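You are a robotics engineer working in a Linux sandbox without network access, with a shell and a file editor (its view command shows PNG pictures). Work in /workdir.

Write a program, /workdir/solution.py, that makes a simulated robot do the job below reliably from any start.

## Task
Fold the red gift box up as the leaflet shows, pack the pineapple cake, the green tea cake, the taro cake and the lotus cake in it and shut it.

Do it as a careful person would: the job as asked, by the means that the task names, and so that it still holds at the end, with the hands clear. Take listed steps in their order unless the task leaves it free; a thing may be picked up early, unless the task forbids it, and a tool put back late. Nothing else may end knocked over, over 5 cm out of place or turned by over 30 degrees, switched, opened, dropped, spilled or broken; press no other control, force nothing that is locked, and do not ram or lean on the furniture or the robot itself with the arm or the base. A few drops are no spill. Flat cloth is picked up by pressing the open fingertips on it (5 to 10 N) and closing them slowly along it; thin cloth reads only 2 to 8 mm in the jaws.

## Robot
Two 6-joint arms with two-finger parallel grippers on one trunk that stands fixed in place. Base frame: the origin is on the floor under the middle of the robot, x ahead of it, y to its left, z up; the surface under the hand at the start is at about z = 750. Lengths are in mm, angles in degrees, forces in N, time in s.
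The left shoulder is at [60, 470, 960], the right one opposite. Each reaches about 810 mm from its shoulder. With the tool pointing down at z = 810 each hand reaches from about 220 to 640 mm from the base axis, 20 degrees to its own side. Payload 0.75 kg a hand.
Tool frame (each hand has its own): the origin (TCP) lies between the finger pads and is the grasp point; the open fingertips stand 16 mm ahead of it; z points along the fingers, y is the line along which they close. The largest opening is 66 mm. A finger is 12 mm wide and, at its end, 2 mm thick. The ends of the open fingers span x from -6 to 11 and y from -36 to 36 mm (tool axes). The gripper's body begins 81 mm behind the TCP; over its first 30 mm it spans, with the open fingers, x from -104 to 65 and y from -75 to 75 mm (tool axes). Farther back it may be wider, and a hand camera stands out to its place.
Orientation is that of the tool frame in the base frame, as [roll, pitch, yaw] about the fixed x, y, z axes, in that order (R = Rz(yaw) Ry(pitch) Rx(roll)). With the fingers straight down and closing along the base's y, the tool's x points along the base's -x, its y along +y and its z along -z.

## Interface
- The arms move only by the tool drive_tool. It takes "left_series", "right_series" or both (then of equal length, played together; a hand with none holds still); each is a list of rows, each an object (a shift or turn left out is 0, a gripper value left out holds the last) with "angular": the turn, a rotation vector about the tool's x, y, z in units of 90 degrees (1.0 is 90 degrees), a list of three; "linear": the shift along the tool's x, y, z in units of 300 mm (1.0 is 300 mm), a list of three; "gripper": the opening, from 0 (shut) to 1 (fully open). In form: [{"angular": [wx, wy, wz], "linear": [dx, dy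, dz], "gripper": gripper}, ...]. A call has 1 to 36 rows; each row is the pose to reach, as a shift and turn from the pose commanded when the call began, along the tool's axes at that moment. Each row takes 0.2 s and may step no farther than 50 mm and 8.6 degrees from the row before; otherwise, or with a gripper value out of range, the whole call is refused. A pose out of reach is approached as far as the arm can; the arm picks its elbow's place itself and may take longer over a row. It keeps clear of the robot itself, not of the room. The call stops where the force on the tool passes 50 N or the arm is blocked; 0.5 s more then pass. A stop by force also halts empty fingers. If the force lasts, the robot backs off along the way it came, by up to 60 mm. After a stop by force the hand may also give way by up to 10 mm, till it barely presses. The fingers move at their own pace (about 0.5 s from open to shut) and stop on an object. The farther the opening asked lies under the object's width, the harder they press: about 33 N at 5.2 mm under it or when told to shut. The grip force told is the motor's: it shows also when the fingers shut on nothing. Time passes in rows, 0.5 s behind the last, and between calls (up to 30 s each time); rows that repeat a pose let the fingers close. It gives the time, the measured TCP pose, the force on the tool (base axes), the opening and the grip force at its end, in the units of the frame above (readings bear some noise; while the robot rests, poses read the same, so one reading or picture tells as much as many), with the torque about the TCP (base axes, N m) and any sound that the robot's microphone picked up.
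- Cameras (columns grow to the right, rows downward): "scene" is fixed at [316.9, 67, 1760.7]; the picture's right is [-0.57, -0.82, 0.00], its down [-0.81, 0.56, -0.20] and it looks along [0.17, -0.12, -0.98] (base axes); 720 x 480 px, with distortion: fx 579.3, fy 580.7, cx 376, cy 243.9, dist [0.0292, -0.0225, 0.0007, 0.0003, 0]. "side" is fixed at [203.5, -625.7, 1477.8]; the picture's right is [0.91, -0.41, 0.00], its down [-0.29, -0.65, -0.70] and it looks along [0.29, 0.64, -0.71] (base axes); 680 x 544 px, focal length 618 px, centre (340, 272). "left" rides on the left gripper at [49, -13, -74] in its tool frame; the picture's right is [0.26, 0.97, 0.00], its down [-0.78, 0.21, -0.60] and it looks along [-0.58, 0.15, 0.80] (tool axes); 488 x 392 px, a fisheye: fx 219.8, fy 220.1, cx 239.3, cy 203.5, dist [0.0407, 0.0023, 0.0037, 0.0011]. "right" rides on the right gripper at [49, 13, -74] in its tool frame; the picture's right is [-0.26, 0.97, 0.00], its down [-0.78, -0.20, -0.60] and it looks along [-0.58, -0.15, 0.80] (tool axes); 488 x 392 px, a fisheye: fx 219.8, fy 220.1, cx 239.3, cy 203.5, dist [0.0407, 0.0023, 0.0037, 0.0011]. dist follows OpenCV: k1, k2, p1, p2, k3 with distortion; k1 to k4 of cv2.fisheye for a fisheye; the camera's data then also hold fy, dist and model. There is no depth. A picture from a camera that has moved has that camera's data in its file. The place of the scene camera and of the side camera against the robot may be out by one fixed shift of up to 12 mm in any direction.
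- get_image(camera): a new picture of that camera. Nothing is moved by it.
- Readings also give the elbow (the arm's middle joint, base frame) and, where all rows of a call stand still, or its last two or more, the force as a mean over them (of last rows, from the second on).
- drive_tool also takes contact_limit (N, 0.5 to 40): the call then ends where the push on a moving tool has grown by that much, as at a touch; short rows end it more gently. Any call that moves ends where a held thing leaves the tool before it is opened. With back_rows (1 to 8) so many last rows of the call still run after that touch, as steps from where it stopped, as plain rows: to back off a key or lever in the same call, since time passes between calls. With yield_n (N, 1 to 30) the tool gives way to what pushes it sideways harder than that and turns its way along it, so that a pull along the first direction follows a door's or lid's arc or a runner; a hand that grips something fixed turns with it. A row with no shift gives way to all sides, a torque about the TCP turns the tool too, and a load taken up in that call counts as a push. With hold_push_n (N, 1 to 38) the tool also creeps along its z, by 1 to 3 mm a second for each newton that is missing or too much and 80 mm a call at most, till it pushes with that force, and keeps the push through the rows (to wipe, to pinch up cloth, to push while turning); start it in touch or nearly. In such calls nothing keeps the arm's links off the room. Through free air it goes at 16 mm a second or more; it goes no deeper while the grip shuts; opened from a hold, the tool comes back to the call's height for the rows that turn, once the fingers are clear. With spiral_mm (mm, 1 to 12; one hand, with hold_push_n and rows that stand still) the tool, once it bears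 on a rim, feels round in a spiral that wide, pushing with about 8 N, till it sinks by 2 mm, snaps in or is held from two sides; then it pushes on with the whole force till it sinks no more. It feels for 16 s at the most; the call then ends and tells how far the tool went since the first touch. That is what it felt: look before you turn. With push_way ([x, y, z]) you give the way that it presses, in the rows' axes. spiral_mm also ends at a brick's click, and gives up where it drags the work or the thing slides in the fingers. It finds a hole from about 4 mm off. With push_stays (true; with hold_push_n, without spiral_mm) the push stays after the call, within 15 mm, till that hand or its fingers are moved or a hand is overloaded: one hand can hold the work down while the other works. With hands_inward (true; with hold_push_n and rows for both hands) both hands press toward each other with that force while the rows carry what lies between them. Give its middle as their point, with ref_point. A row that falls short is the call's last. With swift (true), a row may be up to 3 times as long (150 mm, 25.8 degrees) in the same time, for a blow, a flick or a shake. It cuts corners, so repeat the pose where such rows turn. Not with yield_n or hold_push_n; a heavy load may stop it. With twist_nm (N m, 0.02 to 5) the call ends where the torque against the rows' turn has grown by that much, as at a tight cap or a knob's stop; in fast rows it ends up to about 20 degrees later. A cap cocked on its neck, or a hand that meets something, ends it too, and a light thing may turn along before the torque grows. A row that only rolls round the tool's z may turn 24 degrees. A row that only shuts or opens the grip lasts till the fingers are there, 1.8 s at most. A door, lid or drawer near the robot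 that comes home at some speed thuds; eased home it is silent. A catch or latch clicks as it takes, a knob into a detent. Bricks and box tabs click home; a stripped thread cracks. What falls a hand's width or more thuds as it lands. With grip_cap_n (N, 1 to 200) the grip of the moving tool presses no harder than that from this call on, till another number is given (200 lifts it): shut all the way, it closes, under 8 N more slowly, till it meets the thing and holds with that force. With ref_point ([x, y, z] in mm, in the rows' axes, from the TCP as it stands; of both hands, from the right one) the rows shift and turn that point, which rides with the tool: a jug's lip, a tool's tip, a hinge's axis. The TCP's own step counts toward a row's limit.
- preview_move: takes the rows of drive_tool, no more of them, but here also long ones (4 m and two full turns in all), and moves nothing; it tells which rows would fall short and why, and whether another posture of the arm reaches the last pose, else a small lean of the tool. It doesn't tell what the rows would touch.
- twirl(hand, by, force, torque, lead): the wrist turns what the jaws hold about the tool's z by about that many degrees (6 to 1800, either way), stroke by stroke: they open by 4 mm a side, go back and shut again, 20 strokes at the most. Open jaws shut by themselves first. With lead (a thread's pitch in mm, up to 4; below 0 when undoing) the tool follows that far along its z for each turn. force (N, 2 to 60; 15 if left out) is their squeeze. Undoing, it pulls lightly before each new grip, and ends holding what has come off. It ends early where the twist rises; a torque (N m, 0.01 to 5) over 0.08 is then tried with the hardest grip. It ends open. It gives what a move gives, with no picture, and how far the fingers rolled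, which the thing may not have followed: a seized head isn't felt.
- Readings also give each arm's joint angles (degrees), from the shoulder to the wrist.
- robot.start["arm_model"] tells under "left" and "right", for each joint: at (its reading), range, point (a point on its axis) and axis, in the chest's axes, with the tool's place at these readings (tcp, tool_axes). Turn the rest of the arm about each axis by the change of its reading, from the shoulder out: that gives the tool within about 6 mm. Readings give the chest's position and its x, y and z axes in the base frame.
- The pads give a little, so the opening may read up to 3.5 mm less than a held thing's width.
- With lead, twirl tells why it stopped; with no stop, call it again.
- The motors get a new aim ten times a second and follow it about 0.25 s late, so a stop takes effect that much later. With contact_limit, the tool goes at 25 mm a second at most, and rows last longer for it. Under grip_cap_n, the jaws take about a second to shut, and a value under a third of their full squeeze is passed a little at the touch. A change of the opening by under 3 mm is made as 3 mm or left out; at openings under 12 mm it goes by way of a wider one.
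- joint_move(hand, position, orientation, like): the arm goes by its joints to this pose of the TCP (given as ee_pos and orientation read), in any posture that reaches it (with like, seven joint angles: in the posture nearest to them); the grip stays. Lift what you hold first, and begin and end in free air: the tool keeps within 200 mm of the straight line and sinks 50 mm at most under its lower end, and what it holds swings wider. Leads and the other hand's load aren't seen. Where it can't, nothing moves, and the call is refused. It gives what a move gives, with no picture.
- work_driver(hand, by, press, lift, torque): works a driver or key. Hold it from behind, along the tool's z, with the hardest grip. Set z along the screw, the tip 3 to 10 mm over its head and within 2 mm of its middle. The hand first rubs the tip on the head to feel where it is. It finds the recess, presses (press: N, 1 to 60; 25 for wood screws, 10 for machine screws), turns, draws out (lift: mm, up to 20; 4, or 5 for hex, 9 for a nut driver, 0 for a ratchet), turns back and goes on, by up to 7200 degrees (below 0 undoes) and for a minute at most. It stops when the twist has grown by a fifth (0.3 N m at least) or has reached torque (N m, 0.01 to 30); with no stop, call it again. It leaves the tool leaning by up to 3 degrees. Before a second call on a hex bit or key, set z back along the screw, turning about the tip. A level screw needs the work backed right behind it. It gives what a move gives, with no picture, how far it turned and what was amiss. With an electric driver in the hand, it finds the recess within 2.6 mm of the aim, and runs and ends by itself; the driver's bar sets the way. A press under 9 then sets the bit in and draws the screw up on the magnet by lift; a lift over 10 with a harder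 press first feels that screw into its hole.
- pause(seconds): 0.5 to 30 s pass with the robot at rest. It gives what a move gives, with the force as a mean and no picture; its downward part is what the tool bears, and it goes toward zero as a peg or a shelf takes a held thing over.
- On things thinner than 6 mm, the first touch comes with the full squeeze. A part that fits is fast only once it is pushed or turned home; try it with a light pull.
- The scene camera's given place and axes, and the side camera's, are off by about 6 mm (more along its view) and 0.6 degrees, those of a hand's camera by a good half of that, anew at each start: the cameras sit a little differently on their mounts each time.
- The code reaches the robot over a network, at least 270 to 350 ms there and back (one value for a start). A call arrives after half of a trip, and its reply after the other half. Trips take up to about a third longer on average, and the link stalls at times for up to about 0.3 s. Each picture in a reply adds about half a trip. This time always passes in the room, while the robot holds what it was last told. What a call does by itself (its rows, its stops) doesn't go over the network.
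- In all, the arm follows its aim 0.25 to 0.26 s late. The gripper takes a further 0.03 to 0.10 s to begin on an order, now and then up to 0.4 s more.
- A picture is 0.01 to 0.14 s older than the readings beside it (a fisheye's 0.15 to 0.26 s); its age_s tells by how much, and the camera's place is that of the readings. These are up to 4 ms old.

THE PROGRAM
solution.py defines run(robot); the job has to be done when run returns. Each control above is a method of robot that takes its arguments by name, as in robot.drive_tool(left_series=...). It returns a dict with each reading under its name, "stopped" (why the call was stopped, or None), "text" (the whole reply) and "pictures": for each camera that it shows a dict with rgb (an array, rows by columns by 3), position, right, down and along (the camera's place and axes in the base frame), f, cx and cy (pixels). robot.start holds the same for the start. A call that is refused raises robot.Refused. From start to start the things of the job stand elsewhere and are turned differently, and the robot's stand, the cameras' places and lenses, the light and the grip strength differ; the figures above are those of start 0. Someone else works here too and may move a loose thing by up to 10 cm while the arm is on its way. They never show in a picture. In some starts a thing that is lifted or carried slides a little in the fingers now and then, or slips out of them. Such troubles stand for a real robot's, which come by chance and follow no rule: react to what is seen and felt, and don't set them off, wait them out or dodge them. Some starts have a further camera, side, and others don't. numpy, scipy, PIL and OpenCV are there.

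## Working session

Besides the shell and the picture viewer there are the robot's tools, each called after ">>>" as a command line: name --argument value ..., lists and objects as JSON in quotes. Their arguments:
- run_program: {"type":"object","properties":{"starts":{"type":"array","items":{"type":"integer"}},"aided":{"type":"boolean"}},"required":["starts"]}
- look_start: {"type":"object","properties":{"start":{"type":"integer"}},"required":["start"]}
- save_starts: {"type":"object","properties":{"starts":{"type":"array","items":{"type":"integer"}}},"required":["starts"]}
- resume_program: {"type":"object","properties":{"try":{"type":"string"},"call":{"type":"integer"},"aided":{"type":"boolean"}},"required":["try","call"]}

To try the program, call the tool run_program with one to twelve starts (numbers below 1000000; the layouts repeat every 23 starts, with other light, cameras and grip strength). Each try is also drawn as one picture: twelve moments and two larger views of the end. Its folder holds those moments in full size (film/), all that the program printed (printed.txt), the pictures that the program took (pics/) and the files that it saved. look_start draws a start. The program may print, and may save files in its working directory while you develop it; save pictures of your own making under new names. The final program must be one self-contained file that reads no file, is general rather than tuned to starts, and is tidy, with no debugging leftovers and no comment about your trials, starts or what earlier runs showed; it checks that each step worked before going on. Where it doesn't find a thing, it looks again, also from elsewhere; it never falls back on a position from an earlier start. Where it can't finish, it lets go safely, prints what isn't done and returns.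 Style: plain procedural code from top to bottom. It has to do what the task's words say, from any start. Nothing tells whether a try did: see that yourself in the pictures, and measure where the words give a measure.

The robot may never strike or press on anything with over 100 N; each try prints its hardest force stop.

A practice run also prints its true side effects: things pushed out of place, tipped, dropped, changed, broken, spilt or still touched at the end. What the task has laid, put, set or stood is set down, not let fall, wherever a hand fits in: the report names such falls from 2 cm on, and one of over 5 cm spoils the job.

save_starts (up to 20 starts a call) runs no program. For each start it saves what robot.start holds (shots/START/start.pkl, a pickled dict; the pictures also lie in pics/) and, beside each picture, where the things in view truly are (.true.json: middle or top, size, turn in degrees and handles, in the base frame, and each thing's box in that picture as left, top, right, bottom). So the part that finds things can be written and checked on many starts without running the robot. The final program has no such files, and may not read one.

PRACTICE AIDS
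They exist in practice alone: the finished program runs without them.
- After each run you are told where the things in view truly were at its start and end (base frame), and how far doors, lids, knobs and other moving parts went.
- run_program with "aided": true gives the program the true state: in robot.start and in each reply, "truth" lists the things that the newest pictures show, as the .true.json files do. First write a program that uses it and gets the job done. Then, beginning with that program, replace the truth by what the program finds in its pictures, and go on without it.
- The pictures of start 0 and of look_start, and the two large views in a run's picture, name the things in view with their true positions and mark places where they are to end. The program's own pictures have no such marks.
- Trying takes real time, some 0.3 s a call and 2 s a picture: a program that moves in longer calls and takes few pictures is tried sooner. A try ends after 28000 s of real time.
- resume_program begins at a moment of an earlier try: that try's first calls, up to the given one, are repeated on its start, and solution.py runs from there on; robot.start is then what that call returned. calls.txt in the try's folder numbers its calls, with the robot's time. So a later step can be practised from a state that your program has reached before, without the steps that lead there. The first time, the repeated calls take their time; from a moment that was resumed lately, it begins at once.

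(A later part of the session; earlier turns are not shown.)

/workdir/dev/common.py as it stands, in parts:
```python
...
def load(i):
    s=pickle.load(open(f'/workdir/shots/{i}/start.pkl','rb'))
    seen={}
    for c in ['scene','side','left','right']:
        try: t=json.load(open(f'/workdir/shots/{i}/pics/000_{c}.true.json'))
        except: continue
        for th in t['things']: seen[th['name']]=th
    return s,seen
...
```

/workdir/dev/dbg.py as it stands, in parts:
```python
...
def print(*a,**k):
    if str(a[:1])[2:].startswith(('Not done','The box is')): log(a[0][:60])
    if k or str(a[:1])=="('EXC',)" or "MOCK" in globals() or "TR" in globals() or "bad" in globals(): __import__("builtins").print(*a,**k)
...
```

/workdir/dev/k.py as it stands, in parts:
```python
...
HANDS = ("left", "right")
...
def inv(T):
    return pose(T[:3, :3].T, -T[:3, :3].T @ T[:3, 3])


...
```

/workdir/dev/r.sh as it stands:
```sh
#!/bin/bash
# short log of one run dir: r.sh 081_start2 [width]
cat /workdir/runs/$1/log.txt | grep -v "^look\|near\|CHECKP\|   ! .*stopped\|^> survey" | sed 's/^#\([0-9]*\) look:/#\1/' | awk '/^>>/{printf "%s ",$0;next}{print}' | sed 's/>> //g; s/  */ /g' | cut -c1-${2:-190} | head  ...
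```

>>> run_program --starts '[12,18,11,3,5,8]' --aided true

```text
start 12: the program ran to its end; ended at 1413 s after 710 calls; force stops 0; side effects: none; picture: runs/097_start12/film.png
truly, at the start (base frame, mm): red gift box middle [402.0, 71.0, 747.0], turned -165.0 degrees; pineapple cake middle [416.0, 259.0, 757.0], turned -19.0 degrees; red gift box inside top [403.0, 67.0, 749.0], turned -165.0 degrees; green tea cake middle [322.0, 255.0, 757.0], turned -136.0 degrees; taro cake middle [494.0, -397.0, 757.0], turned 37.0 degrees; lotus cake middle [283.0, -105.0, 757.0], turned 113.0 degrees; red gift box front wall middle [381.0, 149.0, 747.0], turned to 0.0 degrees (shut 90.0, open 0.0); red gift box right back ear middle [318.0, -34.0, 747.0], turned to 0.0 degrees (shut 90.0, open 0.0); red gift box right lid wing middle [351.0, -109.0, 747.0], turned to 0.0 degrees (shut 90.0, open 0.0); red gift box left front ear middle [485.0, 176.0, 747.0], turned to -0.0 degrees (shut 90.0, open 0.0); red gift box right front ear middle [276.0, 119.0, 747.0], turned to -0.0 degrees (shut 90.0, open 0.0); red gift box right wall top middle [262.0, 33.0, 747.0], turned to 0.0 degrees (shut 90.0, open 0.0); red gift box right inner wall middle [234.0, 25.0, 747.0], turned to 0.0 degrees (shut 90.0, open 0.0); red gift box right outer wall middle [291.0, 41.0, 747.0], turned to -0.0 degrees (shut 90.0, open 0.0); red gift box left outer wall middle [513.0, 102.0, 747.0], turned to -0.0 degrees (shut 90.0, open 0.0); red gift box back wall middle [423.0, -7.0, 747.0], turned to -0.0 degrees (shut 90.0, open 0.0)
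truly, at the end (base frame, mm): red gift box left wall top middle [419.0, -58.0, 800.0], turned to 91.3 degrees (shut 90.0, open 0.0); red gift box right wall top middle [412.0, 112.0, 800.0], turned to 90.2 degrees (shut 90.0, open 0.0); red gift box left outer wall middle [420.0, -61.0, 774.0], turned to 89.5 degrees (shut 90.0, open 0.0); red gift box left lid wing middle [419.0, -50.0, 779.0], turned to 88.8 degrees (shut 90.0, open 0.0); red gift box left inner wall middle [419.0, -54.0, 774.0], turned to 87.9 degrees (shut 90.0, open 0.0); red gift box right outer wall middle [412.0, 116.0, 774.0], turned to 89.5 degrees (shut 90.0, open 0.0); red gift box right lid wing middle [412.0, 104.0, 779.0], turned to 88.8 degrees (shut 90.0, open 0.0); red gift box right inner wall middle [412.0, 108.0, 774.0], turned to 89.0 degrees (shut 90.0, open 0.0); red gift box lid middle [415.0, 27.0, 798.0], turned to 91.5 degrees (shut 90.0, open 0.0); red gift box back wall middle [362.0, 25.0, 774.0], turned to 91.1 degrees (shut 90.0, open 0.0); red gift box front wall middle [470.0, 30.0, 773.0], turned to 89.2 degrees (shut 90.0, open 0.0)
truly, parts that move: red gift box front wall turns from 90 (shut) to 0 (open) degrees: 0 at the start, 0 to 151 on the way, 89.2 at the end; red gift box right back ear turns from 90 (shut) to 0 (open) degrees: 0 at the start, -35.2 to 162.6 on the way, 89.5 at the end; red gift box right lid wing turns from 90 (shut) to 0 (open) degrees: 0 at the start, -1 to 99.5 on the way, 88.8 at the end; red gift box left front ear turns from 90 (shut) to 0 (open) degrees: -0 at the start, -38.8 to 153.6 on the way, 89.5 at the end; red gift box right front ear turns from 90 (shut) to 0 (open) degrees: -0 at the start, -38.8 to 156.5 on the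 way, 89.4 at the end; red gift box right wall top turns from 90 (shut) to 0 (open) degrees: 0 at the start, -2.6 to 94.3 on the way, 90.2 at the end; red gift box right inner wall turns from 90 (shut) to 0 (open) degrees: 0 at the start, 0 to 137.4 on the way, 89 at the end; red gift box right outer wall turns from 90 (shut) to 0 (open) degrees: -0 at the start, -0 to 90.6 on the way, 89.5 at the end

start 18: the program ran to its end; ended at 1313 s after 633 calls; force stops 0; side effects: none; picture: runs/097_start18/film.png
truly, at the start (base frame, mm): red gift box middle [437.0, -1.0, 752.0], turned 57.0 degrees; pineapple cake middle [522.0, 307.0, 761.0], turned 39.0 degrees; red gift box inside top [434.0, 1.0, 753.0], turned 57.0 degrees; green tea cake middle [449.0, 216.0, 761.0], turned -158.0 degrees; taro cake middle [458.0, -402.0, 761.0], turned -172.0 degrees; lotus cake middle [275.0, -227.0, 761.0], turned 37.0 degrees; red gift box right lid wing middle [354.0, 167.0, 752.0], turned to 0.0 degrees (shut 90.0, open 0.0); red gift box right back ear middle [429.0, 133.0, 752.0], turned to 0.0 degrees (shut 90.0, open 0.0); red gift box left inner wall middle [343.0, -147.0, 752.0], turned to 0.0 degrees (shut 90.0, open 0.0); red gift box left wall top middle [358.0, -122.0, 752.0], turned to 0.0 degrees (shut 90.0, open 0.0); red gift box lid middle [303.0, 86.0, 752.0], turned to -0.0 degrees (shut 90.0, open 0.0); red gift box left outer wall middle [375.0, -97.0, 752.0], turned to -0.0 degrees (shut 90.0, open 0.0); red gift box left back ear middle [312.0, -49.0, 752.0], turned to 0.0 degrees (shut 90.0, open 0.0); red gift box back wall middle [369.0, 43.0, 752.0], turned to -0.0 degrees (shut 90.0, open 0.0); red gift box tuck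 flap middle [240.0, 127.0, 752.0], turned to -0.0 degrees (shut 90.0, open 0.0); red gift box right outer wall middle [499.0, 96.0, 752.0], turned to -0.0 degrees (shut 90.0, open 0.0)
truly, at the end (base frame, mm): red gift box right wall top middle [415.0, 109.0, 805.0], turned to 93.3 degrees (shut 90.0, open 0.0); red gift box left wall top middle [419.0, -61.0, 805.0], turned to 87.4 degrees (shut 90.0, open 0.0); red gift box right outer wall middle [415.0, 113.0, 779.0], turned to 89.5 degrees (shut 90.0, open 0.0); red gift box right lid wing middle [415.0, 102.0, 783.0], turned to 88.8 degrees (shut 90.0, open 0.0); red gift box right inner wall middle [416.0, 106.0, 779.0], turned to 85.9 degrees (shut 90.0, open 0.0); red gift box left outer wall middle [419.0, -64.0, 779.0], turned to 89.5 degrees (shut 90.0, open 0.0); red gift box left lid wing middle [419.0, -53.0, 783.0], turned to 88.8 degrees (shut 90.0, open 0.0); red gift box left inner wall middle [419.0, -57.0, 779.0], turned to 91.8 degrees (shut 90.0, open 0.0); red gift box lid middle [417.0, 24.0, 803.0], turned to 91.4 degrees (shut 90.0, open 0.0); red gift box back wall middle [364.0, 23.0, 779.0], turned to 91.2 degrees (shut 90.0, open 0.0); red gift box front wall middle [472.0, 25.0, 778.0], turned to 89.2 degrees (shut 90.0, open 0.0); leaflet middle [770.0, -132.0, 883.0], turned -103.0 degrees
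truly, parts that move: red gift box right lid wing turns from 90 (shut) to 0 (open) degrees: 0 at the start, 0 to 100.2 on the way, 88.8 at the end; red gift box right back ear turns from 90 (shut) to 0 (open) degrees: 0 at the start, -60.6 to 163.6 on the way, 89.5 at the end; red gift box left inner wall turns from 90 (shut) to 0 (open) degrees: 0 at the start, 0 to 131.9 on the way, 91.8 at the end; red gift box left wall top turns from 90 (shut) to 0 (open) degrees: 0 at the start, -2.7 to 88.2 on the way, 87.4 at the end; red gift box lid turns from 90 (shut) to 0 (open) degrees: -0 at the start, -93.7 to 91.5 on the way, 91.4 at the end; red gift box left outer wall turns from 90 (shut) to 0 (open) degrees: -0 at the start, -0 to 90.6 on the way, 89.5 at the end; red gift box left back ear turns from 90 (shut) to 0 (open) degrees: 0 at the start, -33.8 to 159.9 on the way, 89.5 at the end; red gift box back wall turns from 90 (shut) to 0 (open) degrees: -0 at the start, -0 to 157.4 on the way, 91.2 at the end

start 11: the program ran to its end; ended at 1391 s after 654 calls; force stops 0; side effects: none; picture: runs/097_start11/film.png
truly, at the start (base frame, mm): red gift box middle [436.0, 163.0, 747.0], turned 92.0 degrees; pineapple cake middle [311.0, 386.0, 757.0], turned 55.0 degrees; red gift box inside top [432.0, 163.0, 749.0], turned 92.0 degrees; green tea cake middle [538.0, 401.0, 757.0], turned 78.0 degrees; taro cake middle [335.0, -302.0, 757.0], turned -180.0 degrees; lotus cake middle [493.0, -225.0, 757.0], turned -133.0 degrees; red gift box left inner wall middle [442.0, -11.0, 747.0], turned to 0.0 degrees (shut 90.0, open 0.0); red gift box left back ear middle [361.0, 52.0, 747.0], turned to 0.0 degrees (shut 90.0, open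 0.0); red gift box right inner wall middle [430.0, 337.0, 747.0], turned to 0.0 degrees (shut 90.0, open 0.0); red gift box left wall top middle [441.0, 18.0, 747.0], turned to 0.0 degrees (shut 90.0, open 0.0); red gift box right wall top middle [431.0, 308.0, 747.0], turned to 0.0 degrees (shut 90.0, open 0.0); red gift box left lid wing middle [279.0, 61.0, 747.0], turned to 0.0 degrees (shut 90.0, open 0.0); red gift box left outer wall middle [440.0, 48.0, 747.0], turned to -0.0 degrees (shut 90.0, open 0.0); red gift box right outer wall middle [432.0, 278.0, 747.0], turned to -0.0 degrees (shut 90.0, open 0.0); red gift box right front ear middle [511.0, 274.0, 747.0], turned to -0.0 degrees (shut 90.0, open 0.0); red gift box right back ear middle [353.0, 269.0, 747.0], turned to 0.0 degrees (shut 90.0, open 0.0)
truly, at the end (base frame, mm): red gift box inside top [409.0, 54.0, 749.0], turned 111.0 degrees; red gift box right wall top middle [382.0, 135.0, 801.0], turned to 85.2 degrees (shut 90.0, open 0.0); red gift box right front ear middle [411.0, 145.0, 773.0], turned to 89.5 degrees (shut 90.0, open 0.0); red gift box right outer wall middle [381.0, 138.0, 774.0], turned to 89.5 degrees (shut 90.0, open 0.0); red gift box right lid wing middle [385.0, 127.0, 779.0], turned to 88.8 degrees (shut 90.0, open 0.0); red gift box right inner wall middle [384.0, 131.0, 775.0], turned to 94.0 degrees (shut 90.0, open 0.0); red gift box lid middle [412.0, 55.0, 798.0], turned to 91.5 degrees (shut 90.0, open 0.0); red gift box front wall middle [463.0, 74.0, 774.0], turned to 89.5 degrees (shut 90.0, open 0.0); red gift box tuck flap middle [460.0, 73.0, 773.0], turned to 88.0 degrees (shut 90.0, open 0.0)
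truly, parts that move: red gift box left inner wall turns from 90 (shut) to 0 (open) degrees: 0 at the start, 0 to 114.3 on the way, 85.6 at the end; red gift box left back ear turns from 90 (shut) to 0 (open) degrees: 0 at the start, -75.7 to 163.3 on the way, 89.5 at the end; red gift box right inner wall turns from 90 (shut) to 0 (open) degrees: 0 at the start, 0 to 127.7 on the way, 94 at the end; red gift box left wall top turns from 90 (shut) to 0 (open) degrees: 0 at the start, -1.9 to 97 on the way, 93.6 at the end; red gift box right wall top turns from 90 (shut) to 0 (open) degrees: 0 at the start, -2.5 to 86.7 on the way, 85.2 at the end; red gift box left lid wing turns from 90 (shut) to 0 (open) degrees: 0 at the start, -0.5 to 94.4 on the way, 88.8 at the end; red gift box left outer wall turns from 90 (shut) to 0 (open) degrees: -0 at the start, -0 to 90.5 on the way, 89.5 at the end; red gift box right outer wall turns from 90 (shut) to 0 (open) degrees: -0 at the start, -0 to 90.6 on the way, 89.5 at the end

start 3: the program ran to its end; ended at 1178 s after 584 calls; force stops 0; side effects: none; picture: runs/097_start3/film.png
truly, at the start (base frame, mm): red gift box middle [425.0, 109.0, 748.0], turned 113.0 degrees; pineapple cake middle [457.0, 338.0, 758.0], turned 148.0 degrees; red gift box inside top [421.0, 108.0, 750.0], turned 113.0 degrees; green tea cake middle [337.0, 352.0, 758.0], turned -103.0 degrees; taro cake middle [291.0, -192.0, 758.0], turned 65.0 degrees; lotus cake middle [413.0, -248.0, 758.0], turned -122.0 degrees; red gift box left lid wing middle [315.0, -43.0, 748.0], turned to 0.0 degrees (shut 90.0, open 0.0); red gift box left back ear middle [395.0, -22.0, 748.0], turned to 0.0 degrees (shut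 90.0, open 0.0); red gift box right inner wall middle [356.0, 269.0, 748.0], turned to 0.0 degrees (shut 90.0, open 0.0); red gift box right wall top middle [368.0, 242.0, 748.0], turned to 0.0 degrees (shut 90.0, open 0.0); red gift box right front ear middle [455.0, 240.0, 748.0], turned to -0.0 degrees (shut 90.0, open 0.0); red gift box right outer wall middle [379.0, 215.0, 748.0], turned to -0.0 degrees (shut 90.0, open 0.0); red gift box lid middle [278.0, 46.0, 748.0], turned to -0.0 degrees (shut 90.0, open 0.0); red gift box left wall top middle [482.0, -24.0, 748.0], turned to 0.0 degrees (shut 90.0, open 0.0); red gift box left outer wall middle [470.0, 3.0, 748.0], turned to -0.0 degrees (shut 90.0, open 0.0); red gift box left inner wall middle [493.0, -51.0, 748.0], turned to 0.0 degrees (shut 90.0, open 0.0)
truly, at the end (base frame, mm): red gift box right wall top middle [412.0, 110.0, 801.0], turned to 86.5 degrees (shut 90.0, open 0.0); red gift box left wall top middle [422.0, -60.0, 801.0], turned to 93.4 degrees (shut 90.0, open 0.0); red gift box right outer wall middle [411.0, 114.0, 775.0], turned to 89.5 degrees (shut 90.0, open 0.0); red gift box right lid wing middle [412.0, 103.0, 780.0], turned to 88.8 degrees (shut 90.0, open 0.0); red gift box right inner wall middle [412.0, 107.0, 776.0], turned to 92.8 degrees (shut 90.0, open 0.0); red gift box left outer wall middle [422.0, -63.0, 775.0], turned to 89.5 degrees (shut 90.0, open 0.0); red gift box left lid wing middle [421.0, -52.0, 780.0], turned to 88.8 degrees (shut 90.0, open 0.0); red gift box left inner wall middle [422.0, -56.0, 775.0], turned to 85.9 degrees (shut 90.0, open 0.0); red gift box lid middle [416.0, 25.0, 799.0], turned to 91.5 degrees (shut 90.0, open 0.0);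 red gift box back wall middle [363.0, 22.0, 775.0], turned to 91.1 degrees (shut 90.0, open 0.0); red gift box front wall middle [471.0, 29.0, 774.0], turned to 89.3 degrees (shut 90.0, open 0.0); leaflet middle [738.0, -5.0, 879.0], turned -86.0 degrees
truly, parts that move: red gift box left lid wing turns from 90 (shut) to 0 (open) degrees: 0 at the start, 0 to 90.9 on the way, 88.8 at the end; red gift box left back ear turns from 90 (shut) to 0 (open) degrees: 0 at the start, -73.8 to 159.9 on the way, 89.5 at the end; red gift box right inner wall turns from 90 (shut) to 0 (open) degrees: 0 at the start, 0 to 128.7 on the way, 92.8 at the end; red gift box right wall top turns from 90 (shut) to 0 (open) degrees: 0 at the start, -2.4 to 86.8 on the way, 86.5 at the end; red gift box right front ear turns from 90 (shut) to 0 (open) degrees: -0 at the start, -63.8 to 156.8 on the way, 89.5 at the end; red gift box right outer wall turns from 90 (shut) to 0 (open) degrees: -0 at the start, -0 to 90.6 on the way, 89.5 at the end; red gift box lid turns from 90 (shut) to 0 (open) degrees: -0 at the start, -98.3 to 91.5 on the way, 91.5 at the end; red gift box left wall top turns from 90 (shut) to 0 (open) degrees: 0 at the start, 0 to 98.2 on the way, 93.4 at the end

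start 5: the program ran to its end; ended at 1018 s after 555 calls; force stops 0; side effects: cake lotus broken; lotus cake was let fall 3 cm into its place; picture: runs/097_start5/film.png
truly, at the start (base frame, mm): red gift box middle [327.0, 13.0, 754.0], turned -96.0 degrees; pineapple cake middle [473.0, 276.0, 763.0], turned 3.0 degrees; red gift box inside top [331.0, 13.0, 755.0], turned -96.0 degrees; green tea cake middle [386.0, 324.0, 763.0], turned -165.0 degrees; taro cake middle [287.0, -253.0, 763.0], turned 47.0 degrees; lotus cake middle [537.0, -143.0, 763.0], turned 50.0 degrees; red gift box right outer wall middle [316.0, -101.0, 754.0], turned to -0.0 degrees (shut 90.0, open 0.0); red gift box right wall top middle [313.0, -131.0, 754.0], turned to 0.0 degrees (shut 90.0, open 0.0); red gift box right back ear middle [395.0, -102.0, 754.0], turned to 0.0 degrees (shut 90.0, open 0.0); red gift box right inner wall middle [310.0, -160.0, 754.0], turned to 0.0 degrees (shut 90.0, open 0.0); red gift box right front ear middle [237.0, -87.0, 754.0], turned to -0.0 degrees (shut 90.0, open 0.0); red gift box back wall middle [407.0, 5.0, 754.0], turned to -0.0 degrees (shut 90.0, open 0.0); red gift box right lid wing middle [477.0, -98.0, 754.0], turned to 0.0 degrees (shut 90.0, open 0.0); red gift box front wall middle [247.0, 21.0, 754.0], turned to 0.0 degrees (shut 90.0, open 0.0); red gift box lid middle [486.0, -2.0, 754.0], turned to -0.0 degrees (shut 90.0, open 0.0); red gift box left wall top middle [341.0, 157.0, 754.0], turned to 0.0 degrees (shut 90.0, open 0.0)
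truly, at the end (base frame, mm): red gift box middle [317.0, -75.0, 754.0], turned 119.0 degrees; pineapple cake middle [473.0, 276.0, 763.0], turned 3.0 degrees; red gift box inside top [313.0, -77.0, 755.0], turned 119.0 degrees; green tea cake middle [386.0, 324.0, 763.0], turned -165.0 degrees; taro cake middle [350.0, -90.0, 766.0], turned 118.0 degrees; lotus cake middle [459.0, -332.0, 763.0], turned 59.0 degrees; red gift box left lid wing middle [280.0, -205.0, 842.0], turned to 1.2 degrees (shut 90.0, open 0.0); red gift box left wall top middle [358.0, -150.0, 807.0], turned to 85.4 degrees (shut 90.0, open 0.0); red gift box left outer wall middle [359.0, -153.0, 781.0], turned to 89.5 degrees (shut 90.0, open 0.0); red gift box left inner wall middle [356.0, -147.0, 781.0], turned to 93.8 degrees (shut 90.0, open 0.0); red gift box tuck flap middle [184.0, -148.0, 890.0], turned to -0.9 degrees (shut 90.0, open 0.0); red gift box lid middle [234.0, -121.0, 841.0], turned to -48.9 degrees (shut 90.0, open 0.0); red gift box back wall middle [269.0, -101.0, 781.0], turned to 89.6 degrees (shut 90.0, open 0.0)
truly, parts that move: red gift box right outer wall turns from 90 (shut) to 0 (open) degrees: -0 at the start, -0 to 90.6 on the way, 89.6 at the end; red gift box right wall top turns from 90 (shut) to 0 (open) degrees: 0 at the start, -2.4 to 81.1 on the way, 79.8 at the end; red gift box right back ear turns from 90 (shut) to 0 (open) degrees: 0 at the start, -35.2 to 165.3 on the way, 89.5 at the end; red gift box right inner wall turns from 90 (shut) to 0 (open) degrees: 0 at the start, 0 to 133.6 on the way, 99.3 at the end; red gift box right front ear turns from 90 (shut) to 0 (open) degrees: -0 at the start, -44.5 to 154.7 on the way, 89.5 at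 the end; red gift box back wall turns from 90 (shut) to 0 (open) degrees: -0 at the start, -0 to 160.6 on the way, 89.6 at the end; red gift box right lid wing turns from 90 (shut) to 0 (open) degrees: 0 at the start, -2.6 to 4.3 on the way, -1.1 at the end; red gift box front wall turns from 90 (shut) to 0 (open) degrees: 0 at the start, 0 to 152.6 on the way, 90.7 at the end

start 8: the program ran to its end; ended at 1381 s after 679 calls; force stops 3, the hardest at 50 N; side effects: none; picture: runs/097_start8/film.png
truly, at the start (base frame, mm): red gift box middle [376.0, -95.0, 750.0], turned -3.0 degrees; pineapple cake middle [340.0, 262.0, 760.0], turned 91.0 degrees; red gift box inside top [376.0, -91.0, 752.0], turned -3.0 degrees; green tea cake middle [547.0, 113.0, 760.0], turned 47.0 degrees; taro cake middle [385.0, -346.0, 760.0], turned -118.0 degrees; lotus cake middle [495.0, -254.0, 760.0], turned 103.0 degrees; red gift box lid middle [383.0, 64.0, 750.0], turned to -0.0 degrees (shut 90.0, open 0.0); red gift box left lid wing middle [287.0, 69.0, 750.0], turned to 0.0 degrees (shut 90.0, open 0.0); red gift box back wall middle [380.0, -15.0, 750.0], turned to -0.0 degrees (shut 90.0, open 0.0); red gift box tuck flap middle [386.0, 139.0, 750.0], turned to -0.0 degrees (shut 90.0, open 0.0); red gift box left back ear middle [271.0, -12.0, 750.0], turned to 0.0 degrees (shut 90.0, open 0.0); red gift box front wall middle [373.0, -176.0, 750.0], turned to 0.0 degrees (shut 90.0, open 0.0); red gift box right lid wing middle [479.0, 61.0, 750.0], turned to 0.0 degrees (shut 90.0, open 0.0); red gift box right front ear middle [481.0, -179.0, 750.0], turned to -0.0 degrees (shut 90.0, open 0.0); red gift box right back ear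 middle [488.0, -21.0, 750.0], turned to 0.0 degrees (shut 90.0, open 0.0); red gift box left front ear middle [264.0, -170.0, 750.0], turned to -0.0 degrees (shut 90.0, open 0.0)
truly, at the end (base frame, mm): red gift box middle [422.0, 36.0, 750.0], turned 103.0 degrees; red gift box inside top [418.0, 35.0, 752.0], turned 103.0 degrees; red gift box right wall top middle [403.0, 119.0, 804.0], turned to 80.5 degrees (shut 90.0, open 0.0); red gift box right front ear middle [434.0, 126.0, 776.0], turned to 89.5 degrees (shut 90.0, open 0.0); red gift box right outer wall middle [403.0, 123.0, 777.0], turned to 89.5 degrees (shut 90.0, open 0.0); red gift box right inner wall middle [404.0, 116.0, 778.0], turned to 98.6 degrees (shut 90.0, open 0.0); red gift box right lid wing middle [404.0, 112.0, 782.0], turned to 88.8 degrees (shut 90.0, open 0.0); red gift box left wall top middle [440.0, -47.0, 803.0], turned to 91.0 degrees (shut 90.0, open 0.0)
truly, parts that move: red gift box lid turns from 90 (shut) to 0 (open) degrees: -0 at the start, -89.5 to 91.5 on the way, 91.5 at the end; red gift box left lid wing turns from 90 (shut) to 0 (open) degrees: 0 at the start, 0 to 95.9 on the way, 88.8 at the end; red gift box back wall turns from 90 (shut) to 0 (open) degrees: -0 at the start, -0 to 154.8 on the way, 90.2 at the end; red gift box tuck flap turns from 90 (shut) to 0 (open) degrees: -0 at the start, -1.5 to 118.3 on the way, 87.9 at the end; red gift box left back ear turns from 90 (shut) to 0 (open) degrees: 0 at the start, -39.4 to 159.6 on the way, 89.5 at the end; red gift box front wall turns from 90 (shut) to 0 (open) degrees: 0 at the start, 0 to 151 on the way, 88.7 at the end; red gift box right lid wing turns from 90 (shut) to 0 (open) degrees: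 0 at the start, 0 to 97.6 on the way, 88.8 at the end; red gift box right front ear turns from 90 (shut) to 0 (open) degrees: -0 at the start, -38.7 to 154 on the way, 89.5 at the end
```

```bash
cd /workdir/dev && grep -h "TROUBLE\|^The box\|^Not\|Error" /workdir/runs/097_start{12,18,11,3}/log.txt | cut -c1-230; echo; ./r.sh 097_start5 250 | tail -32; grep near /workdir/runs/097_start5/log.txt; echo; grep -B3 -A3 TROUBLE /workdir/runs/097_start8/log.txt | grep -v "   !" | cut -c1-250
```

```text
TROUBLE stopped in row 5 (left hand): the force on the tool changed by as much as was asked; the commanded pose now lies on the row's line, as far along as the tool got ['push_blank:848', 'move:380', 'send:1816', 'send:357']
TROUBLE stopped in row 4 (left hand): the force on the tool changed by as much as was asked; the commanded pose now lies on the row's line, as far along as the tool got ['push_blank:848', 'move:380', 'send:1816', 'send:357']
The box is folded, packed and shut.
The box is folded, packed and shut.
TROUBLE the lotus cake isn't in the fingers ['pack:1396', 'pick:1357']
TROUBLE stopped in row 4 (left hand): the arm was blocked (hand on something outside); the commanded pose is now the measured one ['shut_lid:1732', 'look:1810', 'look:737', 'send:1816', 'send:357']
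Not done: shut the lid.
The box is folded, packed and shut.

143 work_back right #5 lid=26 | box 365 28 754 -178 t0
161 work_back right #6 back=80 bear+=-35 bear-=-35 lid=-48 | box 364 28 754 -178 t0
178 fold_ears left + 178 turn_box #7 bear-=-27 | box 405 1 754 90 t0
192 work_ears left #8 bear+=85 fear+=79 | box 405 1 754 90 t0
208 fold_ears right - 208 work_ears right #9 bear-=83 fear-=79 | box 405 2 754 90 t0
224 fold_side left + 224 work_side left + #10 inner+=37 | box 404 1 754 90 t0
242 work_side left + #11 inner+=28 outer+=43 | box 404 1 754 90 t0
258 work_side left + w 12.0 ! 272 heard: click, click
#12 bear+=90 bear-=80 fear+=90 inner+=101 outer+=90 top+=78 | box 404 3 754 91 t0
285 fold_side right - 285 work_side right - #13 inner-=32 | box 403 7 754 91 t0
302 work_side right - #14 bear-=83 fear-=83 inner-=29 outer-=42 | box 400 10 754 90 t0
318 work_side right - w 8.0 ! 332 heard: click, click
#15 bear-=90 inner-=101 outer-=90 top-=78 | box 401 9 754 90 t0
343 press_tops 348 pack_cakes #16 back=89 fear-=90 front=89 inner-=95 top+=80 top-=84 | box 335 -65 898 60 t84
354 pack taro #17 inner+=99 | box 317 -75 754 119 t0
#18 | box 317 -75 754 119 t0
395 pack lotus ! 402 heard: crack
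TROUBLE stopped in row 5 (right hand): the held thing left the tool; the commanded pose is now the measured one ['pack:1396', 'pick:1355', 'move:380', 'send:1816', 'send:357']
#19 trouble: | box 317 -75 754 119 t0
found (4s, 18 pics) l[ 461. -330.] err [1.8 2.1] 0 
437 pack lotus TROUBLE the lotus cake isn't in the fingers ['pack:1396', 'pick:1357']
#20 trouble: | box 317 -75 754 119 t0
found (1s, 8 pics) l[ 461. -331.] err [2. 1.4] -1 
466 pack lotus TROUBLE the lotus cake isn't in the fingers ['pack:1396', 'pick:1357']
#21 trouble: | box 317 -75 754 119 t0
found (1s, 8 pics) l[ 458. -335.] err [-1.4 -3. ] -1 
499 pack lotus TROUBLE the lotus cake isn't in the fingers ['pack:1396', 'pick:1357']
#22 trouble: | box 317 -75 754 119 t0
found (4s, 18 pics) l[ 462. -330.] err [2.6 2.3] 0 
TROUBLE the lotus cake isn't packed ['pack_cakes:1705']
#23 trouble: | box 317 -75 754 119 t0
Not done: pack the cakes; shut the lid.
  near taro [ 289. -253.] err [ 1.7 -0.4] 1 
  near lotus [ 537. -143.] err [ 0.2 -0.2] 0 
  near taro [ 336. -333.] err [-1.   1.3] 0 
  near lotus [ 460. -335.] err [0.6 0.3] 0 
  near lotus [ 453. -321.] err [-5.8 10.8] 0 (33.0, 22.0, 54.0)
  near lotus [ 452. -320.] err [-7.3 12.2] 0 (33.0, 22.0, 54.0)
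  near lotus [ 454. -322.] err [-5.4 10.2] -1 (33.0, 22.0, 54.0)
  near lotus [ 451. -320.] err [-7.7 12.2] -1 (33.0, 22.0, 54.0)
  near lotus [ 453. -322.] err [-6.4  9.9] 0 (33.0, 22.0, 54.0)
  near lotus [ 452. -320.] err [-7.4 12.2] 0 (33.0, 22.0, 54.0)

#11 look: bear+=84 bear-=73 inner+=72 outer+=52 top+=40 | box 404 3 750 89 t0
>> 315 work_side left +
TROUBLE stopped in row 27 (left hand):  limit at 50 N  ['work_side:1676', 'roll_side:1074', 'send:1816', 'send:357']
#12 trouble: back=92 bear+=90 bear-=78 fear+=90 fear-=82 outer+=90 top+=38 | box 404 3 750 89 t0
look 0.83 (0s) box [399.3   1.6 749.3] 88.4 moved [-0.  -0.5 -0. ] back=74 bear+=93 bear-=85 fear+=84 fear-=84 front=76 inner+=79 lid=-46 outer+=52 top+=35
#13 look: bear+=85 fear-=78 outer+=52 | box 404 3 750 89 t0
>> 339 work_side left +
TROUBLE stopped in row 32 (left hand):  limit at 50 N  ['work_side:1676', 'roll_side:1074', 'send:1816', 'send:357']
#14 trouble: bear+=94 bear-=82 fear-=84 outer+=90 | box 407 2 750 88 t0
look 0.83 (0s) box [401.7   0.3 749.3] 87.2 moved [-1.2 -2.4 -1.2] back=74 bear+=94 bear-=88 fear+=83 fear-=83 front=74 inner+=78 lid=-46 outer+=53 top+=35
#15 look: bear+=85 fear-=78 outer+=52 | box 407 2 750 88 t0
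>> 363 work_side left +
TROUBLE stopped in row 30 (left hand):  limit at 50 N  ['work_side:1676', 'roll_side:1074', 'send:1816', 'send:357']
#16 trouble: bear+=90 fear-=83 outer+=90 | box 409 1 750 87 t0
look 0.83 (0s) box [403.8  -0.8 749.3] 86.3 moved [-1.  -2.2 -0.9] back=74 bear+=95 bear-=89 fear+=85 fear-=83 front=75 inner+=76 lid=-45 outer+=53 top+=35
#17 look: bear+=85 fear-=78 outer+=53 | box 409 1 750 87 t0
--
#30 look: tuck=47 | box 431 25 750 91 t0
>> 650 work_lid
TROUBLE stopped in row 4 (left hand): the arm was blocked (hand on something outside); the commanded pose is now the measured one ['shut_lid:1732', 'look:1810', 'look:737', 'send:1816', 'send:357']
#31 trouble: back=90 front=89 lid=92 tuck=88 wing+=89 wing-=89 | box 422 36 750 103 t0
Not done: shut the lid.
CHECKPOINT end call 679
```

View /workdir/runs/097_start5/film.png

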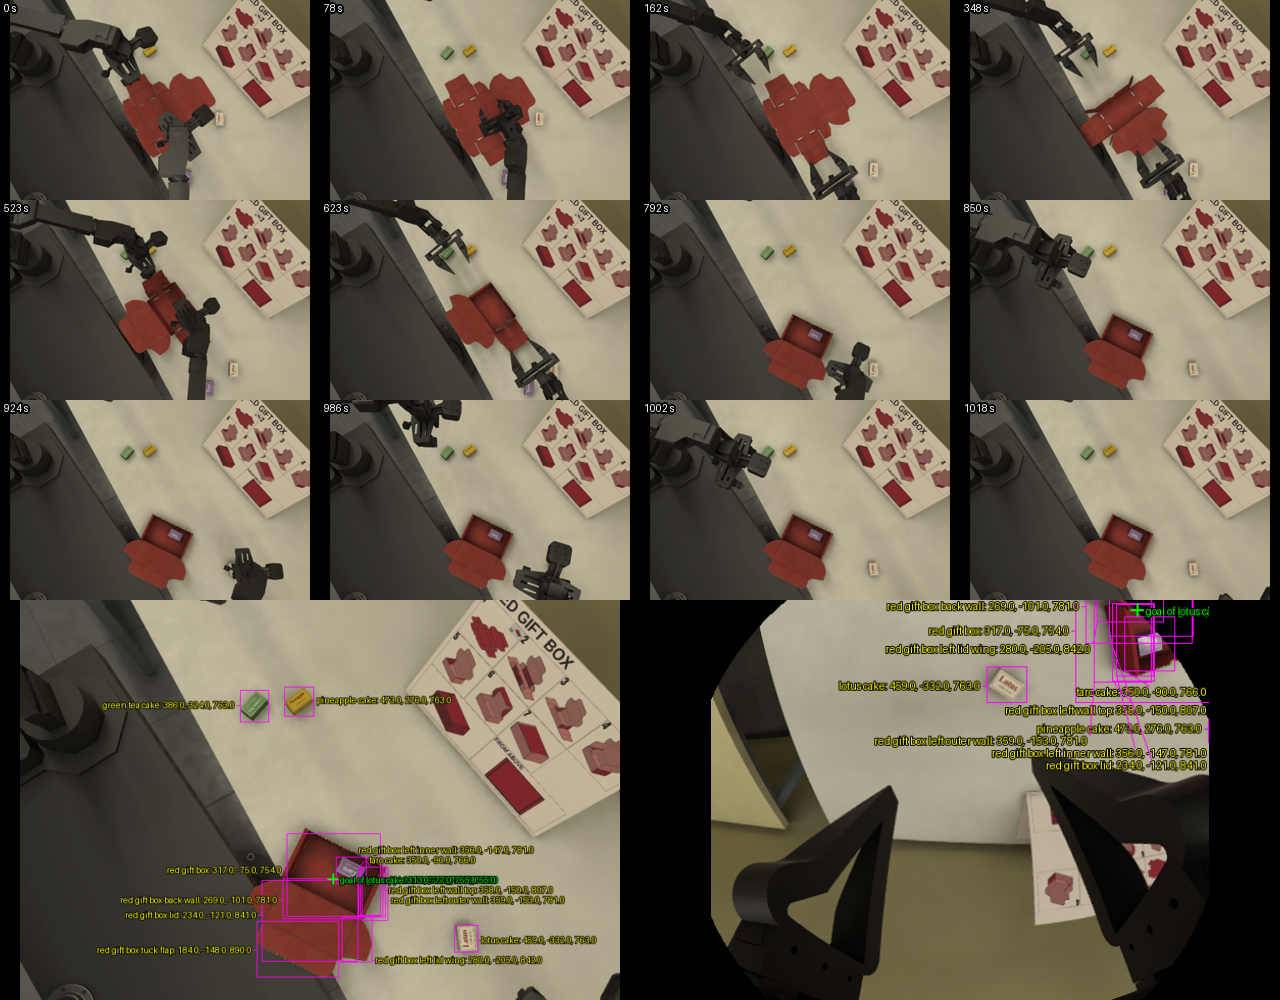

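```bash
cd /workdir/dev && cat pk.sh; sed -n 394,405p /workdir/runs/097_start5/calls.txt | tr '\n' ';'; ls /workdir/runs/097_start5/near*; tail -8 /workdir/runs/097_start11/log.txt | cut -c1-200; python3 - <<'E'
import cv2,numpy as np,pickle,glob
a=cv2.imread('/workdir/runs/097_start5/pk16.png'); b=cv2.imread('/workdir/runs/097_start8/pk31.png')
c=cv2.imread(sorted(glob.glob('/workdir/runs/097_start11/pk*.png'))[-1])
n=[pickle.load(open(f,'rb'))[0]['rgb'][...,::-1] for f in sorted(glob.glob('/workdir/runs/097_start5/near[34]??.pkl'))[1:3]]
n=np.hstack([cv2.resize(x[100:296,100:380],None,fx=2,fy=2,interpolation=cv2.INTER_CUBIC) for x in n])
W=max(x.shape[1] for x in (a,b,c,n))
cv2.imwrite('/workdir/v/m.png',np.vstack([np.pad(x,((0,0),(0,W-x.shape[1]),(0,0))) for x in (a,b,c,n)]))
E
```

```text
#!/bin/bash
# pk.sh [run] idx... : stack peek pictures into v/m.png
python3 - "$@" <<'P'
import sys,glob,cv2,numpy as np
a=sys.argv[1:]; run=sorted(glob.glob('/workdir/runs/*'))[-1]
if a and '_' in a[0]: run='/workdir/runs/'+a.pop(0)
fs=[f'{run}/pk{int(i):02d}.png' for i in a] or sorted(glob.glob(run+'/pk*.png'))
rows=[[]]
for f in fs:
    im=cv2.imread(f)
    if im is None: continue
    if sum(i.shape[1] for i in rows[-1])+im.shape[1]>1960: rows.append([])
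    rows[-1].append(im)
rows=[np.hstack(r) for r in rows]; w=max(r.shape[1] for r in rows)
cv2.imwrite('/workdir/v/m.png',np.vstack([np.pad(r,((0,0),(0,w-r.shape[1]),(0,0))) for r in rows]))
P
394 800.5 s get_image;395 801.0 s get_image;396 805.4 s drive_tool;397 807.6 s drive_tool;398 807.9 s get_image;399 810.0 s drive_tool;400 812.0 s drive_tool;401 814.8 s drive_tool;402 817.3 s drive_tool;403 817.6 s get_image;404 818.0 s get_image;405 818.5 s get_image;/workdir/runs/097_start5/near370.pkl
/workdir/runs/097_start5/near398.pkl
/workdir/runs/097_start5/near440.pkl
/workdir/runs/097_start5/near442.pkl
/workdir/runs/097_start5/near468.pkl
/workdir/runs/097_start5/near470.pkl
/workdir/runs/097_start5/near503.pkl
/workdir/runs/097_start5/near505.pkl
/workdir/runs/097_start5/near58.pkl
/workdir/runs/097_start5/near72.pkl
look 0.49 (3s) box [430.9  26.9 746.5] 88.6 moved [ 1.3  0.3 -0.3] back=90 bear+=90 bear-=90 fear+=90 fear-=90 front=91 inner+=90 inner-=90 lid=-30 outer+=90 outer-=90 top+=90 top-=90 tuck=54 wing+=89
#29 look:  | box 428 28 747 89 t0
>> 626 work_lid
   ! 643 stopped in row 4 (left hand): the arm was blocked (hand on something outside); the commanded pose is now the measured one
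TROUBLE stopped in row 4 (left hand): the arm was blocked (hand on something outside); the commanded pose is now the measured one ['shut_lid:1732', 'look:1810', 'look:737', 'send:1816', 'send:357']
#30 trouble: back=91 front=90 lid=92 tuck=88 wing+=89 wing-=89 | box 412 55 747 111 t0
Not done: shut the lid.
CHECKPOINT end call 654
```

View /workdir/v/m.png

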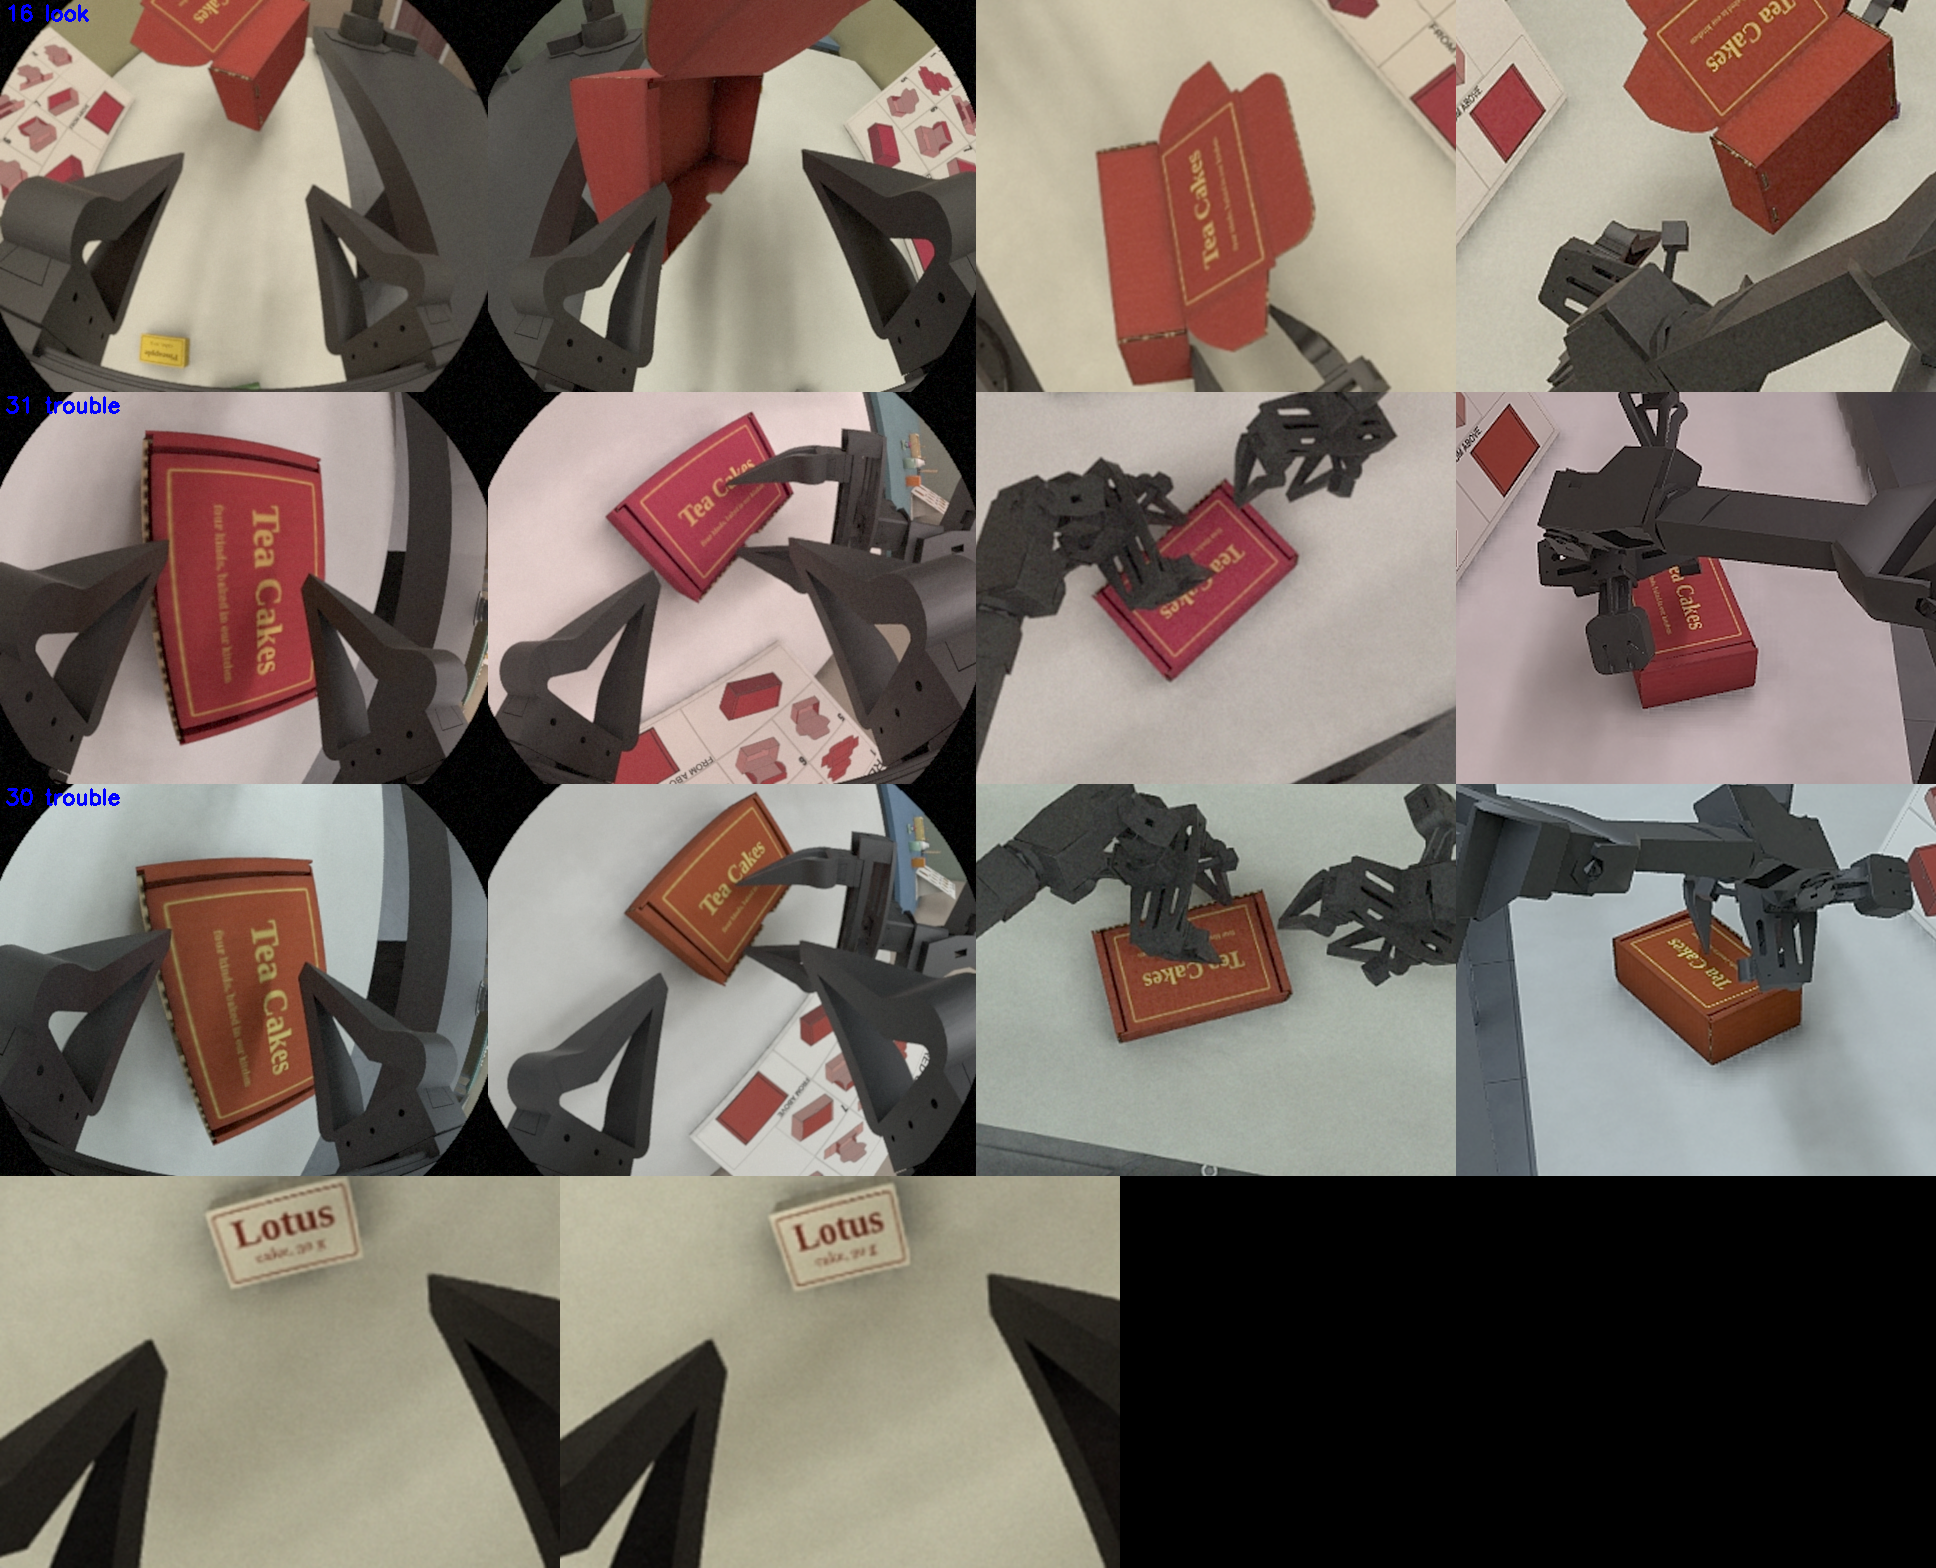

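```bash
cd /workdir/dev; grep -l crack /workdir/runs/*/log.txt; cat > an18.py <<'E'
import pickle,sys,glob
exec(''.join(open(f+'.py').read() for f in 'kbmcvtsplz'))
np.set_printoptions(suppress=True,precision=2,linewidth=200)
for f in ('097_start8/pk31','097_start11/pk30'):
    pics,T,st,arms,_=pickle.load(open('/workdir/runs/'+f+'.pkl','rb'))
    B=st['box']
    for h in HANDS: print(h,(inv(B)@arms[h][0])[:3].T.ravel(),np.degrees(arms[h][1]))
    print(T.get('leaflet'))
E
python3 an18.py; sed -n 630,645p /workdir/runs/097_start11/calls.txt | tr '\n' ';'; cat /workdir/runs/097_start5/printed.txt | head; ls /workdir/runs/097_start5 | grep -v "ck$\|^pk\|^near"
```

```text
/workdir/runs/097_start5/log.txt
left [-0.86 -0.08  0.5   0.08  0.95  0.29 -0.5   0.29 -0.82 -3.67 -9.38 69.55] [ 35.98  51.18  59.7   42.3   68.01 110.2 ]
right [  0.08   0.99   0.11   0.75  -0.13   0.64   0.65   0.03  -0.76 -72.73  -1.16 142.14] [37.11 29.68 87.36 46.59 45.05 17.8 ]
{'name': 'leaflet', 'centre': [723.0, -156.0, 881.0], 'size': [420.0, 193.0, 265.0], 'yaw': -107.0, 'tilt': 0, 'foot_top_z': [749.0, 1014.0]}
left [ -0.86  -0.11   0.51   0.05   0.96   0.28  -0.52   0.26  -0.82  -0.01 -13.2   69.76] [ 36.34  51.84  59.37  38.97  69.09 112.6 ]
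right [  0.05   0.99   0.09   0.76  -0.09   0.64   0.65   0.04  -0.76 -72.39  -2.86 143.98] [36.98 30.91 85.23 45.89 48.85 17.2 ]
{'name': 'leaflet', 'centre': [787.0, 54.0, 878.0], 'size': [420.0, 193.0, 265.0], 'yaw': -82.0, 'tilt': 0, 'foot_top_z': [746.0, 1011.0]}
630 1344.2 s drive_tool;631 1346.3 s drive_tool;632 1347.7 s drive_tool;633 1349.0 s drive_tool;634 1350.3 s drive_tool;635 1358.5 s drive_tool;636 1361.6 s drive_tool;637 1362.9 s drive_tool;638 1366.0 s drive_tool;639 1369.0 s drive_tool;640 1370.2 s drive_tool;641 1371.5 s drive_tool;642 1374.0 s drive_tool;643 1375.6 s drive_tool;644 1376.0 s get_image;645 1376.6 s get_image;calls.txt
film
film.png
log.txt
over437.pkl
over466.pkl
over499.pkl
over54.pkl
over548.pkl
pics
printed.txt
solution.py
```

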